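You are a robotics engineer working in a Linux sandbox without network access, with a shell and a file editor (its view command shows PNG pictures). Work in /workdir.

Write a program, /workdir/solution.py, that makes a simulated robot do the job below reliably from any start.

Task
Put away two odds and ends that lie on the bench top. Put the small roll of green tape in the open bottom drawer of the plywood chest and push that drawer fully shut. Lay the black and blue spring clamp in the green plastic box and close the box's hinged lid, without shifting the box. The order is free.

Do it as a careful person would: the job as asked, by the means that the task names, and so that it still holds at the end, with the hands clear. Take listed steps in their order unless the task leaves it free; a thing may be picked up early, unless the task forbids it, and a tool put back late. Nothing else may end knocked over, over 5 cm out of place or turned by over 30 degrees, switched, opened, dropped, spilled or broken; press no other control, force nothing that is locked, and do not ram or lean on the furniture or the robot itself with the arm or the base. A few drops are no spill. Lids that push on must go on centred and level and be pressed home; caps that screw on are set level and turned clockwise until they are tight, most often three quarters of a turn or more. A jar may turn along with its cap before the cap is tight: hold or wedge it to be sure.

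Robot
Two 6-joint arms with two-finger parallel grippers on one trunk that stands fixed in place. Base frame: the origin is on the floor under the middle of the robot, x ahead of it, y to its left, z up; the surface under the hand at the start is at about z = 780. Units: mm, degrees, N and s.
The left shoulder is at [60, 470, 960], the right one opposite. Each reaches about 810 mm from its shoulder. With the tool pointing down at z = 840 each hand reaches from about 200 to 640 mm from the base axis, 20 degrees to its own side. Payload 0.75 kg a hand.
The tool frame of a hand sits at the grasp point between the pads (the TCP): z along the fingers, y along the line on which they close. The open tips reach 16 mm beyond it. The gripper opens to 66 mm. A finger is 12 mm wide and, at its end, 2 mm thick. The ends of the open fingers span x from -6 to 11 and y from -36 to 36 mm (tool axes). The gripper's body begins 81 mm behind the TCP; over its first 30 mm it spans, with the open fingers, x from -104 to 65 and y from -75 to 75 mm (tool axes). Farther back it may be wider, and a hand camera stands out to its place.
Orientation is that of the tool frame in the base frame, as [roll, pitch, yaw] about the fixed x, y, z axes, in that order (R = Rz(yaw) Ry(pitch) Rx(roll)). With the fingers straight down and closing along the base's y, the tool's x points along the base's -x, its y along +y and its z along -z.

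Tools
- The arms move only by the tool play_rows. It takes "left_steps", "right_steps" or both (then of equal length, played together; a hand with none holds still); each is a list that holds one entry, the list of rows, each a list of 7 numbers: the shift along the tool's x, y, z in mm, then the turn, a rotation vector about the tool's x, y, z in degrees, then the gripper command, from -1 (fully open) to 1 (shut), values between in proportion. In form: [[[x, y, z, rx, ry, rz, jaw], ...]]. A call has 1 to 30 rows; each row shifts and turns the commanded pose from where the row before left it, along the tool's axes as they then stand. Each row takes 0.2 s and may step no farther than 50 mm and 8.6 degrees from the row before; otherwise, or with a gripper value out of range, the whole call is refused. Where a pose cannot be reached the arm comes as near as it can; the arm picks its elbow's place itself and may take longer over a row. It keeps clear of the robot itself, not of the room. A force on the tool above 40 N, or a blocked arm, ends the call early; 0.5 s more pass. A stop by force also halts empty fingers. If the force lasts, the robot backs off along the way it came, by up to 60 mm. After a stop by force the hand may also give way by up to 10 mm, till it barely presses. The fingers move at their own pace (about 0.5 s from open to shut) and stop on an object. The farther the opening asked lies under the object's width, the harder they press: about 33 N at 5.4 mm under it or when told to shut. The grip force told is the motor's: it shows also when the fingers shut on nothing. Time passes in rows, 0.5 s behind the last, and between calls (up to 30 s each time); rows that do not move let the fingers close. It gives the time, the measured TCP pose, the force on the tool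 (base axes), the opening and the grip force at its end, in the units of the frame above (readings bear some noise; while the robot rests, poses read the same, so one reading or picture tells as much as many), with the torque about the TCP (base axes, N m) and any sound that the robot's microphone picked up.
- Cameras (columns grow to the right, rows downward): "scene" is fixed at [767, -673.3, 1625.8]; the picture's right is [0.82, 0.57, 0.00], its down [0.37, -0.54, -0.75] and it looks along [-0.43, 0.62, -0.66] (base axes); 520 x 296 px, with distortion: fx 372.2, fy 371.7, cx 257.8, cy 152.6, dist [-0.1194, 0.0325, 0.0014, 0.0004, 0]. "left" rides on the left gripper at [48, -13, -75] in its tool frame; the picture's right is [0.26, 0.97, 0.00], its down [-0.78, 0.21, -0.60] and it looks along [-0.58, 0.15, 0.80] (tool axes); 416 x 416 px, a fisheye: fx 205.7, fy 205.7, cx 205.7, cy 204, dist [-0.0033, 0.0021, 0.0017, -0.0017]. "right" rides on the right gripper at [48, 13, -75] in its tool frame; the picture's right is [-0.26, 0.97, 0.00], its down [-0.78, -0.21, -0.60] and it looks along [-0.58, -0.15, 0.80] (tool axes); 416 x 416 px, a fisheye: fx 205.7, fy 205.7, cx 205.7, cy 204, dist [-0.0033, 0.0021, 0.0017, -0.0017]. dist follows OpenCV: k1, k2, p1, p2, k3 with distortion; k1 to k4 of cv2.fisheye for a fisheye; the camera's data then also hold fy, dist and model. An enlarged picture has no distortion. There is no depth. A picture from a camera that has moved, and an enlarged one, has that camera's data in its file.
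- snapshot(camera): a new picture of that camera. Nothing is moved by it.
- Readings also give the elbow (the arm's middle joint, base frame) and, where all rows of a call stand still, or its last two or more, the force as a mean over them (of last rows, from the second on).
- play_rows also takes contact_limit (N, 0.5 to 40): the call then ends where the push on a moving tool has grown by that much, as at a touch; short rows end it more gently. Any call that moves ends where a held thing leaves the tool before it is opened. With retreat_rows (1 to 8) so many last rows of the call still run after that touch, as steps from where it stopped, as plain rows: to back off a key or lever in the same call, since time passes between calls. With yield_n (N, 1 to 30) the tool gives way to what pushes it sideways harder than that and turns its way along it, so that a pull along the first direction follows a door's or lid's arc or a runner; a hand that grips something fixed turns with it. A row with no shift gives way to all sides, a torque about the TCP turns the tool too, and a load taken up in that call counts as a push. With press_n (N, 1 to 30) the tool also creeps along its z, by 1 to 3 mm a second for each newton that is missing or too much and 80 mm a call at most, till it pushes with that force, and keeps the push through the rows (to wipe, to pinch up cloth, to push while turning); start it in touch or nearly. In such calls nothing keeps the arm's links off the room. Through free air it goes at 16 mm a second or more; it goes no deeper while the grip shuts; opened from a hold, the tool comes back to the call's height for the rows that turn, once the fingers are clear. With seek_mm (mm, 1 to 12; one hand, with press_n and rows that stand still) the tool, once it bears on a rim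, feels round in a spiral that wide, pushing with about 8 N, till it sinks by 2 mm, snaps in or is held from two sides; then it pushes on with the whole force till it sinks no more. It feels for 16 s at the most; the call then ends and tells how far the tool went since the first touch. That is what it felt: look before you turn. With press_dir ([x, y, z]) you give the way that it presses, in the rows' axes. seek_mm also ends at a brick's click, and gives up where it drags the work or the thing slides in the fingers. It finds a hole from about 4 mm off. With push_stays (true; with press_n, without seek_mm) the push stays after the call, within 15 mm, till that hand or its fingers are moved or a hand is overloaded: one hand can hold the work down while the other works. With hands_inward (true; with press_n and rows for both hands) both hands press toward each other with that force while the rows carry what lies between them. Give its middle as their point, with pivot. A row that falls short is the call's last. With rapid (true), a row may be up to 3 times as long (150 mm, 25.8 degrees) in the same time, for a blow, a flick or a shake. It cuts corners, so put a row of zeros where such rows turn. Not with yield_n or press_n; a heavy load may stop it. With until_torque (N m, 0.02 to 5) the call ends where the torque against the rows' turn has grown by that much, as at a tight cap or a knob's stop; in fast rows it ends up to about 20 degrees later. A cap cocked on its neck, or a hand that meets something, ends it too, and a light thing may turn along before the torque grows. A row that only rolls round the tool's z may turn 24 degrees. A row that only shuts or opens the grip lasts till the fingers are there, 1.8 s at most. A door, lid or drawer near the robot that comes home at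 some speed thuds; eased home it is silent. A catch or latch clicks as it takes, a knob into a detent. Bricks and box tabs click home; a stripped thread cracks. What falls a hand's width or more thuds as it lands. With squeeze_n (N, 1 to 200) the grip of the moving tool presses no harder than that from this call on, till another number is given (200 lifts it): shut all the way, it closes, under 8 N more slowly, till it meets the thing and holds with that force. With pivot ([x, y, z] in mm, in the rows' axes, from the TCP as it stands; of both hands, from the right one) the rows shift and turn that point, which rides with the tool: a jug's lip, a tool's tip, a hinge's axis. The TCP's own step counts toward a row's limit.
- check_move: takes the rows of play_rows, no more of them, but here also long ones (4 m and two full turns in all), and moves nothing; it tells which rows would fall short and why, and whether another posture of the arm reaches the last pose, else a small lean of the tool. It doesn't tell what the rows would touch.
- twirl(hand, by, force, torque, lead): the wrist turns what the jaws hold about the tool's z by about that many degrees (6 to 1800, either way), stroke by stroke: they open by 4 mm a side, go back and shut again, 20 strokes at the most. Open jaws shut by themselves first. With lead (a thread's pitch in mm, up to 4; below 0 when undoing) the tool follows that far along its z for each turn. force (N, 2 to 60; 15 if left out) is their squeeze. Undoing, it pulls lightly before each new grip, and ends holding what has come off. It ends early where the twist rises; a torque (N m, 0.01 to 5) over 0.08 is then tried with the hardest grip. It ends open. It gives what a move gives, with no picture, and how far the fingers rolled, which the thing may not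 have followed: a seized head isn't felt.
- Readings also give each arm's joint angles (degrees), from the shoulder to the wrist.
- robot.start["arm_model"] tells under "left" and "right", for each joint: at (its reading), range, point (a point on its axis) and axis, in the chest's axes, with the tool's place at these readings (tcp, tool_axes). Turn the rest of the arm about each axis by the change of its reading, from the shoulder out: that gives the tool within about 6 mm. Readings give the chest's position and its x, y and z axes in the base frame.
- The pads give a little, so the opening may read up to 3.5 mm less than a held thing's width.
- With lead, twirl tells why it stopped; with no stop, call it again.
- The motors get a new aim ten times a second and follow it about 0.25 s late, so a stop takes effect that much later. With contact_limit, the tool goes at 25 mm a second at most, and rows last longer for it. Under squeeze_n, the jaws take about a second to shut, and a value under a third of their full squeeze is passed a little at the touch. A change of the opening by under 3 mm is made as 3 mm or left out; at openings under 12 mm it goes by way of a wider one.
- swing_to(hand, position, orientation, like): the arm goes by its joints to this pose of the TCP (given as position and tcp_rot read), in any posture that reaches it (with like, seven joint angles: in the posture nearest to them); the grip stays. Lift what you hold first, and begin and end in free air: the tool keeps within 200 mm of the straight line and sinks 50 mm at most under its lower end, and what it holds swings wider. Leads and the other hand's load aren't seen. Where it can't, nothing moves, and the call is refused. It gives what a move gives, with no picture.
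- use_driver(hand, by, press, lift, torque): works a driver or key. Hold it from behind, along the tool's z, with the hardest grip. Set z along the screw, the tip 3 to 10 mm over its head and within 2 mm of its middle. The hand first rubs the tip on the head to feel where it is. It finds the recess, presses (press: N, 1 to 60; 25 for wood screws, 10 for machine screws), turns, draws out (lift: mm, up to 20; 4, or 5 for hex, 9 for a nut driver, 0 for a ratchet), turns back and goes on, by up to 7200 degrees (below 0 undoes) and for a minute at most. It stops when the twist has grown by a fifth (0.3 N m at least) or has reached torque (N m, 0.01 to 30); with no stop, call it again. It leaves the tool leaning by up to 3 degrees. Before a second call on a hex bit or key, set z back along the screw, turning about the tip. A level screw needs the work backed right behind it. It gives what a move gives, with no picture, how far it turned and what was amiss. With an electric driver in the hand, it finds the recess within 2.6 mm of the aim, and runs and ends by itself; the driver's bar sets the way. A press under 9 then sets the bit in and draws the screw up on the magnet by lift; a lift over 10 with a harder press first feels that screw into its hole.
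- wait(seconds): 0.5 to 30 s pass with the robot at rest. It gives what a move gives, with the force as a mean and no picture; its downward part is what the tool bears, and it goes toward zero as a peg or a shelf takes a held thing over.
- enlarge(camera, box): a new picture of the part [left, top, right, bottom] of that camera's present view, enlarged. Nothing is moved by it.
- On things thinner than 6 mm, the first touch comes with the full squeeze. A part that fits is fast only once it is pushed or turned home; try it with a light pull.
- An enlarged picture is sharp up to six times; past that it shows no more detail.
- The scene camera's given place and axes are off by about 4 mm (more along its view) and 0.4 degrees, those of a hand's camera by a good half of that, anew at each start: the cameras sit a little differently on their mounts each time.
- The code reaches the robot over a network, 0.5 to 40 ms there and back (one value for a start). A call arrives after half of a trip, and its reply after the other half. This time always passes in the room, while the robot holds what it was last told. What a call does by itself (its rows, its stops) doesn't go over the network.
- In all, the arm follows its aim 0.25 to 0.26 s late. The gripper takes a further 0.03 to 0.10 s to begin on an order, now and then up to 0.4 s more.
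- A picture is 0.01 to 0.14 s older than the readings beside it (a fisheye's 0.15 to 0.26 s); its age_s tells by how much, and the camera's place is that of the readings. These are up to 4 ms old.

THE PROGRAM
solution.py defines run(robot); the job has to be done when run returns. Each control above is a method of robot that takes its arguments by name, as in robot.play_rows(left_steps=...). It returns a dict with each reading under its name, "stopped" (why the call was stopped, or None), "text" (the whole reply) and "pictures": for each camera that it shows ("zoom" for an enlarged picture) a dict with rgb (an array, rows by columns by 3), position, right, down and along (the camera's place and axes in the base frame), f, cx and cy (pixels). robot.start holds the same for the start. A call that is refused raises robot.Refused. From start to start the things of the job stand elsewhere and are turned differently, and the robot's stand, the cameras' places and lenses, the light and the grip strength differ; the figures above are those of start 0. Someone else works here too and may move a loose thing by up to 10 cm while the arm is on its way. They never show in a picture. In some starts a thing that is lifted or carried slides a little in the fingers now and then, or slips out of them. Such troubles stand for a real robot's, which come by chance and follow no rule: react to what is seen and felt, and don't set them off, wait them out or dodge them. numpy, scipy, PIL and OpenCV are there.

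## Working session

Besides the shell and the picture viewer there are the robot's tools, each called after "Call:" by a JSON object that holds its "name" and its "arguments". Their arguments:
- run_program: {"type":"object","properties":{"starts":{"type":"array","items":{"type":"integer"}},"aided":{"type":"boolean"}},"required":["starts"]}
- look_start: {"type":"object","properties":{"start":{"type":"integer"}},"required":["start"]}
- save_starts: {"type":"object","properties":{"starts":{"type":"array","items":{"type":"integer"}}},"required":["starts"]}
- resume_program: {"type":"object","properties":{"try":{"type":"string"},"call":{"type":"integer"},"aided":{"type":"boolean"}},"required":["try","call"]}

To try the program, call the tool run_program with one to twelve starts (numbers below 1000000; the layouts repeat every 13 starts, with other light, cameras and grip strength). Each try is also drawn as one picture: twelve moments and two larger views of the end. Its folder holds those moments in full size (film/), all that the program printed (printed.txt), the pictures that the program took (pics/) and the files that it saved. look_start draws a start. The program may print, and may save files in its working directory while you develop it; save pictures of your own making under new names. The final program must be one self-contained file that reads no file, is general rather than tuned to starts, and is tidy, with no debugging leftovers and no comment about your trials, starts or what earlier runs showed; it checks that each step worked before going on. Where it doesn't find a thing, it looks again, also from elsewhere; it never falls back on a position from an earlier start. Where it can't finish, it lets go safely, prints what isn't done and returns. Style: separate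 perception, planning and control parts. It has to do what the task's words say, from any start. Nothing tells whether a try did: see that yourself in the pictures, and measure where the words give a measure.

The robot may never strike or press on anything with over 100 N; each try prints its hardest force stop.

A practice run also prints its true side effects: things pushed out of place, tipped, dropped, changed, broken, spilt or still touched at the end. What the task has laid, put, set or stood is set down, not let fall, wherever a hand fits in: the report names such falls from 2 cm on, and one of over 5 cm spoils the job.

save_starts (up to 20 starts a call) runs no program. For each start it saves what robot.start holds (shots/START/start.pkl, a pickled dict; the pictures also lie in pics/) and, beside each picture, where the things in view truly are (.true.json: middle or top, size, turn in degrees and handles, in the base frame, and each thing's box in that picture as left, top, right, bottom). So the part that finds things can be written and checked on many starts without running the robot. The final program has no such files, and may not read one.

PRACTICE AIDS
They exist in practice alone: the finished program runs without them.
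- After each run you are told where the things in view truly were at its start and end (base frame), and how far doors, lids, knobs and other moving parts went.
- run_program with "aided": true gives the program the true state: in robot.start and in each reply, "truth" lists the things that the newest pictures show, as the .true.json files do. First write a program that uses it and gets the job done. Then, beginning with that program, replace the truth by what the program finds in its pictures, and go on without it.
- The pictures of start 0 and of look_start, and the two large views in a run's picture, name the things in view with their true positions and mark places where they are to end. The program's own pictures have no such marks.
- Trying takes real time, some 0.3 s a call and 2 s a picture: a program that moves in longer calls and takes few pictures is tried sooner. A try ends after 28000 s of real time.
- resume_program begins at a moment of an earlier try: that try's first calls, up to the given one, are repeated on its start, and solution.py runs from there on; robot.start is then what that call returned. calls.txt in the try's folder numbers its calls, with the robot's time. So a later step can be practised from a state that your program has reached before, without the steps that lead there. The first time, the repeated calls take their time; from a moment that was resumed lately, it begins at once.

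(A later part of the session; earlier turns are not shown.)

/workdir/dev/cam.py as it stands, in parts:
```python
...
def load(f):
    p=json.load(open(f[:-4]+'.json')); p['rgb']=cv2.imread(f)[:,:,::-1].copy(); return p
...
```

```bash
cd /workdir && cat src/a_base.py src/b_models.py
```

```text
"""Put the tape in the drawer and the clamp in the box, then shut both.

Parts: geometry, models of the things, perception, planning, control, the job.
Units are mm, degrees and N; poses are 4x4 matrices in the base frame.
"""
import collections
import copy
import itertools
import re

import cv2
import numpy as np
from scipy.spatial import ConvexHull
from scipy.spatial.transform import Rotation


class Setback(Exception):
    """A step didn't go as planned and has to begin again, with a fresh look at the thing in doubt."""

    def __init__(self, reason, doubt=None):
        super().__init__(reason)
        self.doubt = doubt


# --------------------------------------------------------------------------
# Geometry
# --------------------------------------------------------------------------

UP = np.array([0.0, 0.0, 1.0])


def unit(v):
    v = np.asarray(v, float)
    return v / (np.linalg.norm(v, axis=-1, keepdims=True) + 1e-12)


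def turn(vector):
    """Rotation matrix of a rotation vector in degrees."""
    return cv2.Rodrigues(np.radians(np.asarray(vector, float)))[0]


def turn_vector(rotation):
    return Rotation.from_matrix(rotation).as_rotvec(degrees=True)


def heading(yaw):
    return np.array([np.cos(np.radians(yaw)), np.sin(np.radians(yaw)), 0.0])


def yaw_of(v):
    return float(np.degrees(np.arctan2(v[1], v[0])))


def pose(position=(0, 0, 0), rotation=None):
    frame = np.eye(4)
    frame[:3, 3] = position
    if rotation is not None:
        frame[:3, :3] = rotation
    return frame


def level_pose(x, y, z, yaw):
    return pose((x, y, z), turn((0, 0, yaw)))


def inverse(frame):
    return pose(-frame[:3, :3].T @ frame[:3, 3], frame[:3, :3].T)


def apply(frame, points):
    return np.asarray(points, float) @ frame[:3, :3].T + frame[:3, 3]


def shifted(frame, offset):
    return pose(frame[:3, 3] + offset, frame[:3, :3])


def turn_about(point, vector):
    """The motion that turns space about a point."""
    rotation = turn(vector)
    return pose(point - rotation @ point, rotation)


class Solid:
    """A convex body of one colour, given by its corner points."""

    def __init__(self, corners, colour):
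        self.corners = np.asarray(corners, float)
        self.colour = colour
        hull = ConvexHull(self.corners)
        self.planes = np.unique(hull.equations.round(5), axis=0)
        ends, sides = [], []
        for i, (facet, neighbours) in enumerate(zip(hull.simplices, hull.neighbors)):
            for k, j in enumerate(neighbours):
                normals = hull.equations[[i, j], :3]
                if i < j and normals[0] @ normals[1] < 0.9999:
                    ends.append(self.corners[np.delete(facet, k)])
                    sides.append(normals)
        self.ends, self.sides = np.array(ends), np.array(sides)

    def outline(self, eye, spacing):
        """Points on the silhouette as seen from eye, with tangents and outward directions."""
        facing = np.einsum("nkj,nj->nk", self.sides, eye - self.ends[:, 0]) > 0
        chosen = facing[:, 0] != facing[:, 1]
        ends, sides = self.ends[chosen], self.sides[chosen]
        spans = ends[:, 1] - ends[:, 0]
        counts = np.maximum(1, np.linalg.norm(spans, axis=1) / spacing).astype(int)
        edge = np.repeat(np.arange(len(ends)), counts)
        share = (np.arange(len(edge)) - (np.cumsum(counts) - counts)[edge] + 0.5) / counts[edge]
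        points = ends[edge, 0] + share[:, None] * spans[edge]
        tangents = unit(spans[edge])
        outward = unit(np.cross(tangents, points - eye))
        outward *= np.sign(np.sum(outward * sides[edge].sum(1), 1))[:, None]
        return points, tangents, outward

    def hit(self, eye, rays):
        """How far each ray runs till it enters the body (inf where it misses)."""
        rate = rays @ self.planes[:, :3].T
        rate[np.abs(rate) < 1e-9] = 1e-9
        reach = -(self.planes[:, :3] @ eye + self.planes[:, 3]) / rate
        enter = np.where(rate < 0, reach, -np.inf).max(1)
        leave = np.where(rate > 0, reach, np.inf).min(1)
        return np.where((enter < leave) & (enter > 0), enter, np.inf)


def block(xs, ys, zs, colour):
    return Solid(list(itertools.product(xs, ys, zs)), colour)


def ring(half_x, half_y, radius, z, steps=4):
    """Corner points of a rounded rectangle."""
    points = []
    for k, (sx, sy) in enumerate([(1, 1), (-1, 1), (-1, -1), (1, -1)]):
        for angle in 90 * k + np.linspace(0, 90, steps + 1):
            points.append(radius * heading(angle) + [sx * (half_x - radius), sy * (half_y - radius), z])
    return np.unique(np.round(points, 6), axis=0)


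def disc(radius, low, high, colour):
    return Solid(np.vstack([ring(radius, radius, radius, z, 8) for z in (low, high)]), colour)


# --------------------------------------------------------------------------
# Models of the things and of the robot
# --------------------------------------------------------------------------

BENCH_Z = 780.0

# Tape and clamp: origin on their underside; the clamp's under its pivot, x toward its jaws.
TAPE_RADIUS, TAPE_HEIGHT = 31.0, 19.0
CLAMP_MIDDLE = np.array([-8.0, 0.0, 0.0])
CLAMP_PADS = np.array([[57.0, 0.0, 14.0], [-61.5, 38.5, 14.0], [-61.5, -38.5, 14.0]])  # the blue jaws and handles

# Box: origin under its middle, y toward the hinge. The lid's frame sits on the hinge.
BOX_FLOOR, HINGE, LID_PRESS, LID_DEPTH = 4.0, (0.0, 71.0, 44.0), 116.0, 27.0

# Chest: origin on the bench under the middle of its face, x into it.
# The drawer's frame lies farther out by the opening.
DRAWER_FLOOR, DRAWER_INNER_FRONT, DRAWER_INNER_HALF, DRAWER_TOP = 26.0, 26.0, 117.0, 203.0


def bar(start, end, half_width, low, high, colour):
    """A level bar with rounded ends between two points."""
    start, end = np.append(start, 0.0), np.append(end, 0.0)
    half = np.linalg.norm(end - start) / 2
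    corners = np.vstack([ring(half - inset, half_width - inset, 0.7 * (half_width - inset), z, 2)
                         for z, inset in ((low, 2), (low + 3, 0), (high - 3, 0), (high, 2))])
    return Solid(apply(level_pose(*(start + end) / 2, yaw_of(end - start)), corners), colour)


TAPE = [disc(TAPE_RADIUS, 0, TAPE_HEIGHT, "green"), disc(20.5, TAPE_HEIGHT - 0.1, TAPE_HEIGHT + 0.1, "cream")]
# The jaws' pad is a wedge here, as its inner face lies in deep shade.
CLAMP = [Solid([(x, side * y, z) for side in (1, -1) for x, y, z in
                ((47, 6.5, 22), (66, 6.5, 22), (48.5, 7.5, 20), (67, 7.5, 20), (65, 7.5, 1), (67, 7.5, 1))], "blue")]
CLAMP += [bar((-83, side * 40.5), (-40, side * 36.5), 5.5, 0, 23, "blue") for side in (1, -1)]
CLAMP += [bar((a, side * b), (c, side * d), 5.5, 3, 20, "dark") for side in (1, -1)
          for a, b, c, d in ((-72, 35, -15, 23), (-20, 24, 42, 19), (38, 20, 60, 10))]
BOX = Solid(np.vstack([ring(100, 64, 19, 0), ring(102.5, 66.5, 21, 4), ring(104.5, 68.5, 22, 42)]), "green")
LID = Solid(np.vstack([ring(104.5, 68.5, 22, 0), ring(104.5, 68.5, 22, 17), ring(96, 60, 15, LID_DEPTH)])
            + [0, -72, 0], "green")
DRAWER = [block((0, 13), (-130.5, 130.5), (15, DRAWER_TOP), "panel"), block((13, 300), (-130.5, 130.5), (15.5, 190), "wood")]
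CARCASS = [block((0.5, 13), (-130.5, 130.5), (212, 501), "panel"), block((1.5, 391), (-149, 149), (0, 521.5), "wood")]

# Boxes round each thing for planning: what it is, whether it moves with the lid or drawer, its bounds.
HULLS = {
    "tape": [("item", False, ((-29, 29), (-29, 29), (0, TAPE_HEIGHT)))],
    "clamp": [("item", False, ((-85, -20), (-46, 46), (0, 23))), ("item", False, ((-20, 68), (-28, 28), (0, 23)))],
    "box": [("lid", True, ((-105, 105), (-144, 0), (-2, LID_DEPTH))), ("lid", True, ((-36, 36), (-146, -138), (-12, 0)))]
    + [("rim", False, ((-105, 105), ys, (0, 43))) for ys in ((-70, -61), (61, 72))]
    + [("rim", False, (xs, (-69, 69), (0, 43))) for xs in ((-105, -97), (97, 105))],
    "chest": [("face", False, ((0, 391), (-149, 149), (0, 640))), ("face", True, ((0, 13), (-131, 131), (15, DRAWER_TOP))),
              ("face", True, ((13, DRAWER_INNER_FRONT), (-131, 131), (15, 190))),
              ("floor", True, ((0, 300), (-131, 131), (0, DRAWER_FLOOR))), ("handle", True, ((-35, 0), (-64, 64), (127, 143)))]
    + [("face", True, ((13, 300), ys, (15, 190))) for ys in ((-131, -DRAWER_INNER_HALF), (DRAWER_INNER_HALF, 131))]
    + [("handle", False, ((-38, 0), (-66, 66), zs)) for zs in ((298, 324), (432, 460))]
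    + [("floor", False, ((-245, 391), ys, (0, 100))) for ys in ((-1000, -149), (149, 1000))],
}


def lid_frame(box, angle):
    return box @ pose(HINGE, turn((-angle, 0, 0)))


def drawer_frame(chest, opening):
    return chest @ pose((-opening, 0, 0))


def placed_parts(name, frame, joint):
    """The solids of a thing with their frames; joint is the lid's angle or the drawer's opening."""
    if name == "box":
        return [(BOX, frame), (LID, lid_frame(frame, joint))]
    if name == "chest":
        return [(s, drawer_frame(frame, joint)) for s in DRAWER] + [(s, frame) for s in CARCASS]
    return [(solid, frame) for solid in (TAPE if name == "tape" else CLAMP)]


# Boxes round the forearm, the wrist housing, the wrist link and the hand, in their frames.
LINK_BOXES = [
    [((-300, -100), (-21, 21), (-21, 21))],
    [((-100, -55), (-45, 45), (-23, 23)), ((-55, 14), (-30, 30), (-22, 22))],
    [((-14, 82), (-35, 35), (-22, 22))],
    [((-24, 30), (-76, 76), (-100, -73)), ((-45, 24), (-23, 23), (-135, -100)),
     ((-115, -66), (-23, 23), (-138, -98)), ((-66, -45), (-15, 15), (-135, -108)), ((30, 63), (-24, 24), (-90, -66))],
]
# Cross-sections of a finger: z, extent along x, extent outward from the pad.
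FINGER_SECTIONS = [(16, (-6, 9), (0, 2.5)), (-15, (-15, 18), (1.5, 15)), (-45, (-26, 28), (3, 25)), (-73, (-24, 24), (4, 26))]
TIP = np.array([1.0, 0.0, 16.0])
FULL_OPENING = 66.0
LINK_SOLIDS = [[block(*bounds, "dark") for bounds in boxes] for boxes in LINK_BOXES]


def finger_corners(opening, side):
    return np.array([[(x, side * (opening / 2 + y), z) for x in xs for y in ys] for z, xs, ys in FINGER_SECTIONS], float)
```

```bash
cd /workdir && cat src/h_plan.py
```

```text
# --------------------------------------------------------------------------
# Planning: grasps, places to set things down, pushes and looks
# --------------------------------------------------------------------------

DOWNWARD = np.diag([1.0, -1.0, -1.0])
PAD_DEPTH, HOVER, SAFE_MARGIN, LID_DOWN = 7.0, 55.0, 8.0, 12.0
RELAY_AREA = (200, 560), (-300, 300)
CAMERA_PLACE, CAMERA_GAZE = np.array([48.0, 0.0, -75.0]), unit([-0.27, 0.0, 0.96])

Plan = collections.namedtuple("Plan", "margin merit hand poses")


def leaning(yaw, tilt_x, tilt_y):
    """Rotations that turn about the upright and then lean about the level axes."""
    return about(0, tilt_x) @ about(1, tilt_y) @ about(2, yaw)


class Grip:
    """A way to hold a thing, given in a frame that is level when the thing is set down in this grip.

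    spots are the pads' places: x, y, z, the tool's yaw and a cost. The openings are those for
    taking and for letting go; widths are the readings that mean a proper hold."""

    def __init__(self, name, spots, most_tilt, openings, widths, stance=np.eye(3)):
        self.name, self.spots, self.widths, self.stance = name, np.array(spots, float), widths, stance
        self.approach, self.release = openings
        spin = 180 if name == "tape" else 0
        self.ranges = [(-spin, spin), (0, len(spots) - 1e-6), (-most_tilt, most_tilt), (-6, 6)]

    def tools(self, values):
        """Tool poses in the thing's frame, and what speaks against each."""
        spots, tilt, lean = self.spots[values[:, 0].astype(int)], values[:, 1], values[:, 2]
        rotations = about(2, spots[:, 3]) @ about(0, lean) @ about(1, tilt) @ DOWNWARD
        tips = finger_points(self.approach)[:8] - TIP
        depth = (PAD_DEPTH + (rotations[:, 2] @ tips.T).min(1)) / -rotations[:, 2, 2]
        tools = poses(spots[:, :3] + depth[:, None] * rotations[..., 2] - rotations @ TIP, rotations)
        return pose(rotation=self.stance.T) @ tools, spots[:, 4] + 4.5 * (tilt / self.ranges[2][1]) ** 2 + 0.11 * lean ** 2


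# The usual grips come first: the tape by its wall, the clamp across both arms before its pivot.
# The others serve tape that stands on its edge or lies in a tight place, and a clamp of which only a handle is free.
GRIPS = {
    "tape": [Grip("tape", [(0, 23, 12, yaw, 0) for yaw in (0, 180)], 18, (36.0, 27.0), (7, 24)),
             Grip("tape", [(0, -9.5, 18, yaw, 0) for yaw in (0, 180)], 10, (46.0, 34.0), (13, 24), about(0, 90.0)),
             Grip("tape", [(0, 23, 12, yaw, 0) for yaw in (0, 180)], 32, (36.0, 29.0), (7, 26))],
    "clamp": [Grip("clamp", [(22, 0, 12, 0, 0), (22, 0, 12, 0, 0), (22, 0, 12, 180, 6)], 32, (66.0, 64.0), (38, 60)),
              Grip("clamp", [(-52, 37.6 * side, 12, yaw - 5 * side, 0) for side in (1, -1) for yaw in (0, 180)],
                   32, (32.0, 24.0), (5, 18))],
}


def resting(name, places, rotations):
    """Frames in which the thing's lowest point comes to the height of the places."""
    lowest = (rotations[:, 2] @ OUTLINES[name].T).min(1)
    return poses(places - lowest[:, None] * UP, rotations)


class Goal:
    """Places to set a thing down, by ranges of values; rests gives their frames, margins and costs."""

    holder = floor_map = onward = None


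class InDrawer(Goal):
    """Places for the tape on the bare part of the drawer's floor."""

    def __init__(self, world, floor_map):
        self.frame, self.floor_map = drawer_frame(world.frame("chest"), world.joint("chest")), floor_map
        self.holder, self.clear_height = "chest", world.bench + DRAWER_TOP + 55
        self.ranges = [(DRAWER_INNER_FRONT + 60, world.joint("chest") - 60), (-70, 70), (-180, 180), (-18, 18), (-18, 18)]

    def rests(self, values, stance):
        x, y, yaw, tilt_x, tilt_y = values.T
        frames = resting("tape", np.stack([x, y, np.full_like(x, DRAWER_FLOOR)], 1), leaning(yaw, tilt_x, tilt_y) @ stance)
        return self.frame @ frames, np.full_like(x, AMPLE), 0.012 * (tilt_x ** 2 + tilt_y ** 2)


class InBox(Goal):
    """Places for the clamp lengthwise on the box's floor."""

    def __init__(self, world):
        self.frame = world.frame("box")
        self.holder, self.clear_height = "box", world.bench + 115
        self.ranges = [(-9, 9), (-6, 6), (-1, 1), (-9, 9), (-6, 6)]

    def rests(self, values, stance):
        x, y, way, tilt_x, tilt_y = values.T
        rotations = leaning(180.0 * (way < 0), tilt_x, tilt_y) @ stance
        places = np.stack([x, y, np.full_like(x, BOX_FLOOR)], 1) - rotations @ CLAMP_MIDDLE
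        cost = 0.05 * tilt_x ** 2 + 0.15 * tilt_y ** 2 + 0.04 * (x ** 2 + y ** 2)
        return self.frame @ resting("clamp", places, rotations), np.full_like(x, AMPLE), cost


class OnBench(Goal):
    """Bare places in front of the chest; onward is a plan whose hand and grasp are to take the thing on from there."""

    def __init__(self, world, name, floor_map, onward=None):
        self.name, self.floor_map, self.onward = name, floor_map, onward
        self.room, self.bench, self.clear_height = Room(world, without=name), world.bench, world.bench + 85
        self.ranges = [*RELAY_AREA, (-180, 180), (-4, 4), (-4, 4), GRIPS[name][0].ranges[0]]

    def _places(self, values):
        return np.column_stack([values[:, :2], np.full(len(values), self.bench)])

    def rests(self, values, stance):
        places, (yaw, tilt_x, tilt_y) = self._places(values), values.T[2:5]
        elbow_room = self.room.distance(poses(places, np.eye(3)), np.outer([30, 110], UP), ("floor",)) - 45
        return resting(self.name, places, leaning(yaw, tilt_x, tilt_y) @ stance), elbow_room, 0.15 * (tilt_x ** 2 + tilt_y ** 2)

    def retakes(self, values):
        """The onward hand's poses at and over the thing."""
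        return raised(poses(self._places(values), about(2, values[:, 2] + values[:, 5])) @ self.onward.poses[2], [0, HOVER])


def carried(frames, points):
    """The points as each of the frames carries them."""
    return points @ np.swapaxes(frames[..., :3, :3], -1, -2) + frames[..., None, :3, 3]


def raised(tools, heights):
    """The poses lifted by each of the heights, along a new last axis of the array of poses."""
    return tools[..., None, :, :] + np.multiply.outer(heights, pose(UP) - IDENTITY)


class Planner:
    """Chooses hands and poses from what the world holds."""

    def __init__(self, world):
        self.world = world
        self.random = np.random.default_rng(1)

    def mover(self, hand, opening, without=None, loaded=True, **joints):
        load = None
        if loaded and hand in self.world.held:
            name, grasp = self.world.held[hand]
            load = apply(inverse(grasp), OUTLINES[name])
        return Mover(self.world.kinematics[hand], Room(self.world, without, **joints), opening, self.random, load)

    def _best(self, hand, ranges, judge, rough, **effort):
        """The plan for the best values; judge gives margins, costs and poses for rows of values."""
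        def merit(values):
            margins, cost, _ = judge(values)
            margin = softest(margins)
            return margin - cost - 2.5 * np.maximum(SAFE_MARGIN + 2 - margin, 0)

        plans = []
        while len(plans) < 3 and not any(plan.margin > SAFE_MARGIN or plan.margin < -15 for plan in plans):
            best = best_of(merit, ranges, self.random, rough, **effort)[None]
            margins, _, found = judge(best)
            plans.append(Plan(float(np.min(margins)), float(merit(best)[0]), hand, found[0]))
        return max(plans, key=lambda plan: plan.merit)

    def transfer(self, hand, grip, goal, taking=True):
        """The tool's poses over and at a thing, the latter also in the thing's frame, and a resting frame in the goal.

        Without taking, or with the thing in the hand already, only the setting down has to fit."""
        name, held = grip.name, taking and self.world.held.get(hand)
        taking = taking and not held
        taker, leaving = (self.mover(hand, opening, name, loaded=False) for opening in (grip.approach, grip.release))
        retaker = goal.onward and self.mover(goal.onward.hand, GRIPS[name][0].approach, name, loaded=False)
        start = self.world.frame(name) if taking else IDENTITY

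        def stances(values):
            grasps, cost = (np.tile(held[1], (len(values), 1, 1)), 0.0) if held else grip.tools(values[:, 1:4])
            frames, room, rest_cost = goal.rests(values[:, 4:], grip.stance)
            spun = start @ poses(np.zeros(3), about(2, values[:, 0]))
            takes = np.stack([spun @ pose(HOVER * grip.stance[2]) @ grasps, spun @ grasps], 1)
            tools, margins = [(leaving, raised(frames @ grasps, [0, 35]))], [room]
            if taking:
                lowest = carried(takes[:, 1], taker.fingers[:8])[..., 2].min(1) - self.world.lying(name, start)[2, 3]
                tools, margins = [*tools, (taker, takes)], [room, 8 * (lowest - 1)]
            if goal.onward:
                tools.append((retaker, goal.retakes(values[:, 4:])))
            if goal.floor_map:
                margins.append(goal.floor_map.margin(carried(frames, OUTLINES[name])).min(1) + 4)
            margins += [mover.posture_margin(t).min(1) for mover, t in tools]
            return np.concatenate([takes, grasps[:, None], frames[:, None]], 1), tools, margins, cost + rest_cost

        def judge(values):
            found, tools, margins, cost = stances(values)
            margins.append(leaving.room.distance(found[:, 3], OUTLINES[name], ("floor",)) + 3)
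            margins += [mover.clearance(mover.kinematics.joints(t), ("floor",)).min(1) for mover, t in tools]
            if goal.floor_map:
                hand_points = carried(found[:, 3] @ found[:, 2], np.vstack([leaving.fingers, LINK_POINTS[3][::3]]))
                margins.append(goal.floor_map.margin(hand_points).min(1) + 12)
            return margins, cost, found

        return self._best(hand, grip.ranges + goal.ranges, judge, lambda values: np.min(stances(values)[2], axis=0),
                          tries=1200, rounds=14)

    def onward(self, name, goal):
        """The plan of the hand and grasp that would suit the goal best, wherever the thing lay."""
        return max((self.transfer(hand, GRIPS[name][0], goal, taking=False) for hand in HANDS), key=lambda plan: plan.merit)

    def _stroke(self, hand, ranges, stances, movers, touchable):
        """The best row of poses, one for each mover; from the second on the fingers may meet what is touchable."""
        def rough(values):
            return movers[0].posture_margin(stances(values)[0]).min(1)

        def judge(values):
            tools, cost = stances(values)
            q = movers[0].kinematics.joints(tools)
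            gaps = [mover.clearance(q[:, k], touchable if k else ()) for k, mover in enumerate(movers)]
            smooth = 60 - np.abs(np.diff(q, axis=1)).max((1, 2))
            return [movers[0].posture_margin(tools).min(1), smooth, gaps[0] + 5, np.min(gaps[1:], axis=0)], cost, tools

        return self._best(hand, ranges, judge, rough, tries=300, rounds=10)

    def drawer_push(self, hand):
        """Poses that bring the shut fingers' tips before the drawer's front and on to the chest's face."""
        chest, opening = self.world.frame("chest"), self.world.joint("chest")
        openings = np.append(opening + 28, np.linspace(opening, 0, 6))
        share = np.append(0, np.linspace(0, 1, 6))

        def stances(values):
            y, z = values.T[:2, :, None]
            pitch, yaw, roll = (a[:, None] + share * (b - a)[:, None] for a, b in zip(values.T[2:5], values.T[5:8]))
            rotations = about(2, yaw) @ about(1, pitch + 90) @ about(2, roll)
            tips = np.stack(np.broadcast_arrays(-openings, y, z), -1)
            tools = chest @ poses(tips - rotations @ TIP, rotations)
            cost = 0.003 * (pitch ** 2 + yaw ** 2)[:, -1] + 0.002 * (pitch ** 2 + yaw ** 2)[:, 0]
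            cost += 0.002 * (roll[:, -1] - roll[:, 0]) ** 2 + 0.0003 * (z[:, 0] - 165) ** 2
            return tools, cost + 0.15 * np.maximum(self.world.kinematics[hand].stretch(tools[:, -1]) - 520, 0)

        turns = [(-5, 62), (-50, 50), (-180, 180)]
        movers = [self.mover(hand, 0.0, chest=min(o, opening)) for o in openings]
        return self._stroke(hand, [(-108, 108), (90, DRAWER_TOP - 22)] + 2 * turns, stances, movers, ("face",))

    def lid_push(self, hand):
        """Poses that set the shut fingers' tips behind the lid and lead them along its arc."""
        box, angle = self.world.frame("box"), self.world.joint("box")
        angles = np.append(angle + 14, np.linspace(angle, min(angle, LID_DOWN), 6))
        share = np.append(0, np.linspace(0, 1, 6))
        lids = np.array([lid_frame(box, a) for a in angles])

        def stances(values):
            x, tilt_x, tilt_y, yaw = (a[:, None] + share * b[:, None] for a, b in zip(values.T[:4], values.T[4:]))
            rotations = leaning(yaw, tilt_x, tilt_y) @ DOWNWARD
            tips = lids[:, :3, :3] @ [0, -LID_PRESS, LID_DEPTH] + lids[:, :3, 3] + x[..., None] * box[:3, 0]
            cost = np.mean(0.005 * (tilt_x ** 2 + tilt_y ** 2) + 0.001 * x ** 2, 1) + 0.002 * np.sum(values[:, 4:] ** 2, 1)
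            return poses(tips - rotations @ TIP, rotations), cost

        ranges = [(-65, 65), (-45, 45), (-45, 45), (-180, 180), (0, 0), (-40, 40), (-40, 40), (-45, 45)]
        movers = [self.mover(hand, 0.0, box=min(a, angle)) for a in angles]
        return self._stroke(hand, ranges, stances, movers, ("lid",))

    def lid_press(self, hand, near):
        """Poses that set the shut fingers' tips above, and then on, the front of the lowered lid."""
        lid, kinematics = lid_frame(self.world.frame("box"), 0), self.world.kinematics[hand]

        def stances(values):
            x, tilt_x, tilt_y, yaw = values.T
            rotations = leaning(yaw, tilt_x, tilt_y) @ DOWNWARD
            tips = apply(lid, np.outer(x, [1, 0, 0]) + [0, -LID_PRESS, LID_DEPTH])
            tools = raised(poses(tips - rotations @ TIP, rotations), [45, 0])
            cost = 0.015 * (tilt_x ** 2 + tilt_y ** 2) + 0.01 * x ** 2 + 0.03 * np.abs(kinematics.joints(tools[:, 0]) - near).max(1)
            return tools, cost + 0.15 * np.maximum(kinematics.stretch(tools[:, -1]) - 500, 0)

        ranges = [(-25, 25), (-35, 35), (-35, 35), (-180, 180)]
        return self._stroke(hand, ranges, stances, 2 * [self.mover(hand, 0.0, box=0)], ("lid",))

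    def viewpoint(self, hand, targets, near, distance, last_eye=None):
        """A pose in free air, not far from the joints near, from which the hand's camera sees the targets.

        Given the eye of an earlier look, it sees them from another side."""
        mover = self.mover(hand, FULL_OPENING)
        middle = np.mean(targets, axis=0)
        to_gaze = turn(np.degrees(np.cross(CAMERA_GAZE, UP)))

        def stances(values):
            tilt_x, tilt_y, yaw, reach, aside_x, aside_y = values.T
            sight = leaning(yaw, tilt_x, tilt_y) @ DOWNWARD
            rotations = sight @ leaning(0.0, aside_x, aside_y) @ to_gaze
            eyes = middle - reach[:, None] * sight[..., 2]
            return poses(eyes - rotations @ CAMERA_PLACE, rotations), eyes

        def judge(values):
            tools, eyes = stances(values)
            q = mover.kinematics.joints(tools)
            ahead = np.einsum("nti,ni->nt", unit(targets - eyes[:, None]), tools[:, :3, :3] @ CAMERA_GAZE)
            seen = mover.room.visible(eyes, targets) * np.clip((ahead - 0.75) / 0.15, 0, 1)
            cost = 60 * (1 - seen.mean(1)) + 0.04 * np.abs(values[:, 3] - distance) + 0.04 * np.abs(q - near).max(1)
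            if last_eye is not None:
                cost += 150 * np.maximum(unit(eyes - middle) @ unit(last_eye - middle) - 0.8, 0)
            return [mover.posture_margin(tools) + 8, mover.clearance(q) - 10], cost + 0.08 * np.hypot(*values.T[:2]), tools

        ranges = [(-60, 60), (-60, 60), (-180, 180), (distance - 60, distance + 260), (-22, 22), (-22, 22)]
        return self._best(hand, ranges, judge, lambda values: mover.posture_margin(stances(values)[0]), tries=300)
```

```bash
cd /workdir && cat dev/t23.py; ls shots | head -40; python - <<'E'
import json,glob
for i in range(13):
    f=sorted(glob.glob(f'shots/{i}/pics/*scene*.true.json'))[0]
    t=json.load(open(f))
    if i==0: print(json.dumps(t)[:2500])
E
```

```text
from env import *
from multiprocessing import Pool
src=open('t19.py').read(); exec(src[src.index('class Free'):src.index('def job')])
def job(seed):
    rng=np.random.default_rng(seed); st=start(0); K={h:Kinematics(st,h) for h in HANDS}; w=World(K)
    while True:
        w.base.clear(); w.put('chest',level_pose(rng.choice([754,804]),rng.choice([-150,-100,0,50,100,150,200]),780,0),260)
        ty=rng.uniform(90,420); cy=ty-rng.uniform(-20,200); B=level_pose(rng.uniform(290,415),cy-rng.uniform(200,320),780,rng.uniform(0,360))
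        pts=np.vstack([BOX.corners,apply(lid_frame(IDENTITY,100),LID.corners)])
        if Room(w).distance(B[None],np.vstack([pts,(pts+np.roll(pts,7,0))/2]),('floor','clutter'))[0]<2: continue
        w.put('box',B,105); ok=True
        for n,F in(('tape',level_pose(rng.uniform(280,490),ty,780,0)),('clamp',level_pose(rng.uniform(260,470),cy,780,rng.uniform(0,360)))):
            ok&=Room(w).distance(F[None],OUTLINES[n],('floor','clutter'))[0]>15 and not w.within('chest',F[:3,3]) and not w.within('box',F[:3,3]); w.put(n,F)
        if ok: break
    J=Job.__new__(Job); J.world=w; J.planner=P=Planner(w); J.detours=collections.Counter(); J.map_bench=Free; J.is_parked=lambda h:True
    out=f'{seed} ch{w.frame("chest")[:2,3].round()} box{B[:2,3].round()}{yaw_of(B[:3,0]):.0f}'; worst=99
    for n,hd in CHORES:
        out+=f' |{n[0]}{w.frame(n)[:2,3].round()}'
        goal=InBox(w) if hd=='box' else InDrawer(w,Junk(shifted(drawer_frame(w.frame('chest'),260),26*UP),260,-1))
        for leg in range(4):
            grip,plan,to=J.plan_leg(n,goal); out+=f' {plan.hand[0]}{"B" if to is not goal else "H"}{GRIPS[n].index(grip)}:{plan.margin:.0f}'; worst=min(worst,plan.margin)
            if plan.margin<1 or to is goal: break
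            w.put(n,w.lying(n,plan.poses[3]@level_pose(*rng.normal(0,3,2),0,rng.normal(0,2))))
        else: worst=-9
        w.forget(n)
        for p in ([J.choose(P.drawer_push)] if hd=='chest' else [J.choose(P.lid_push),J.choose(lambda h:P.lid_press(h,PARKED))]): out+=f' {p.hand[0]}{p.margin:.0f}'; worst=min(worst,p.margin)
        w.set_joint('chest',0,1)
    return worst,out
R=[]
for wv,o in Pool(2).imap(job,range(int(sys.argv[1]),int(sys.argv[2]))):
    R.append(wv)
    if wv<4: print(o,flush=True)
print(len(R),'worst margins',np.percentile(R,[0,10,50]))
0
1
10
11
12
13
14
15
16
17
18
19
2
3
4
5
6
7
8
9
{"time_s": 0.0, "things": [{"name": "spare insulating tape", "centre": [330.0, 228.0, 789.0], "size": [62.0, 62.0, 19.0], "yaw": -68.0, "tilt": 0, "foot_top_z": [780.0, 799.0], "box": [289, 138, 308, 154]}, {"name": "odds and ends drawer", "centre": [659.0, 100.0, 874.0], "handles": [[469.0, 100.0, 915.0]], "moves": "slides", "axis": [-1.0, 0.0, 0.0], "now": 260.0, "shut_open": [0.0, 285.0], "box": [307, 116, 437, 257]}, {"name": "spring clamp", "centre": [354.0, 88.0, 792.0], "size": [152.0, 43.0, 23.0], "yaw": -168.0, "tilt": 2, "foot_top_z": [779.0, 806.0], "handles": [[385.0, 118.0, 791.0]], "box": [264, 158, 307, 184]}, {"name": "green box", "top": [382.0, -88.0, 784.0], "size": [182.0, 110.0], "yaw": -119.0}, {"name": "plastic box lid", "centre": [479.0, -143.0, 890.0], "handles": [[481.0, -144.0, 961.0]], "moves": "turns", "axis": [0.49, 0.87, 0.0], "pivot": [444.0, -123.0, 824.0], "now": 105.0, "shut_open": [0.0, 105.0], "box": [237, 184, 320, 239]}, {"name": "lid", "centre": [535.0, -575.0, 990.0], "size": [32.0, 32.0, 13.0], "yaw": -70.0, "tilt": 0, "foot_top_z": [983.0, 996.0]}, {"name": "water bottle", "centre": [535.0, -575.0, 886.0], "size": [64.0, 64.0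, 213.0], "yaw": -70.0, "tilt": 0, "foot_top_z": [780.0, 993.0]}, {"name": "cut-off axle rod", "centre": [505.0, -400.0, 786.0], "size": [160.0, 12.0, 12.0], "yaw": -87.0, "tilt": 0, "foot_top_z": [780.0, 792.0], "box": [228, 292, 249, 316]}, {"name": "plastic box", "centre": [382.0, -88.0, 801.0], "size": [210.0, 138.0, 43.0], "yaw": -119.0, "tilt": 0, "foot_top_z": [780.0, 823.0], "box": [220, 178, 292, 238]}]}
```

```bash
cd /workdir && python - <<'E'
import json,glob
for i in range(13):
    d={}
    for f in sorted(glob.glob(f'shots/{i}/pics/*.true.json')):
        for t in json.load(open(f))['things']: d[t['name']]=t
    def c(n):
        t=d.get(n); 
        return (t['centre'][:2],t.get('yaw'),t.get('now')) if t else None
    print(i,c('odds and ends drawer'),c('spare insulating tape'),c('spring clamp'),c('plastic box'))
E
```

```text
0 ([659.0, 100.0], None, 260.0) ([330.0, 228.0], -68.0, None) ([354.0, 88.0], -168.0, None) ([382.0, -88.0], -119.0, None)
1 ([659.0, 100.0], None, 260.0) ([314.0, 324.0], 63.0, None) ([287.0, 152.0], 83.0, None) ([370.0, -125.0], 68.0, None)
2 ([709.0, 200.0], None, 260.0) ([372.0, 418.0], -25.0, None) ([383.0, 277.0], -147.0, None) None
3 ([659.0, -150.0], None, 260.0) ([340.0, 180.0], -90.0, None) ([453.0, 67.0], -40.0, None) ([322.0, -224.0], -118.0, None)
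4 ([659.0, 150.0], None, 260.0) ([299.0, 347.0], -110.0, None) ([398.0, 206.0], 76.0, None) ([373.0, -91.0], 153.0, None)
5 ([659.0, 200.0], None, 260.0) ([379.0, 235.0], -111.0, None) ([365.0, 84.0], 78.0, None) ([313.0, -182.0], -119.0, None)
6 ([659.0, 100.0], None, 260.0) ([390.0, 301.0], 155.0, None) ([336.0, 145.0], 26.0, None) ([374.0, -87.0], -153.0, None)
7 ([659.0, 150.0], None, 260.0) ([297.0, 166.0], 138.0, None) ([373.0, 42.0], -27.0, None) ([295.0, -172.0], -77.0, None)
8 ([659.0, 100.0], None, 260.0) ([322.0, 95.0], -87.0, None) ([278.0, -84.0], -67.0, None) ([360.0, -373.0], -49.0, None)
9 ([659.0, 100.0], None, 260.0) ([450.0, 294.0], 97.0, None) ([342.0, 304.0], 90.0, None) ([375.0, -5.0], 134.0, None)
10 ([659.0, 150.0], None, 260.0) ([288.0, 370.0], 167.0, None) ([427.0, 259.0], -69.0, None) None
11 ([659.0, 150.0], None, 260.0) ([329.0, 359.0], -161.0, None) ([315.0, 183.0], 134.0, None) None
12 ([709.0, 200.0], None, 260.0) ([482.0, 270.0], -60.0, None) ([482.0, 112.0], -72.0, None) ([367.0, -178.0], 76.0, None)
```

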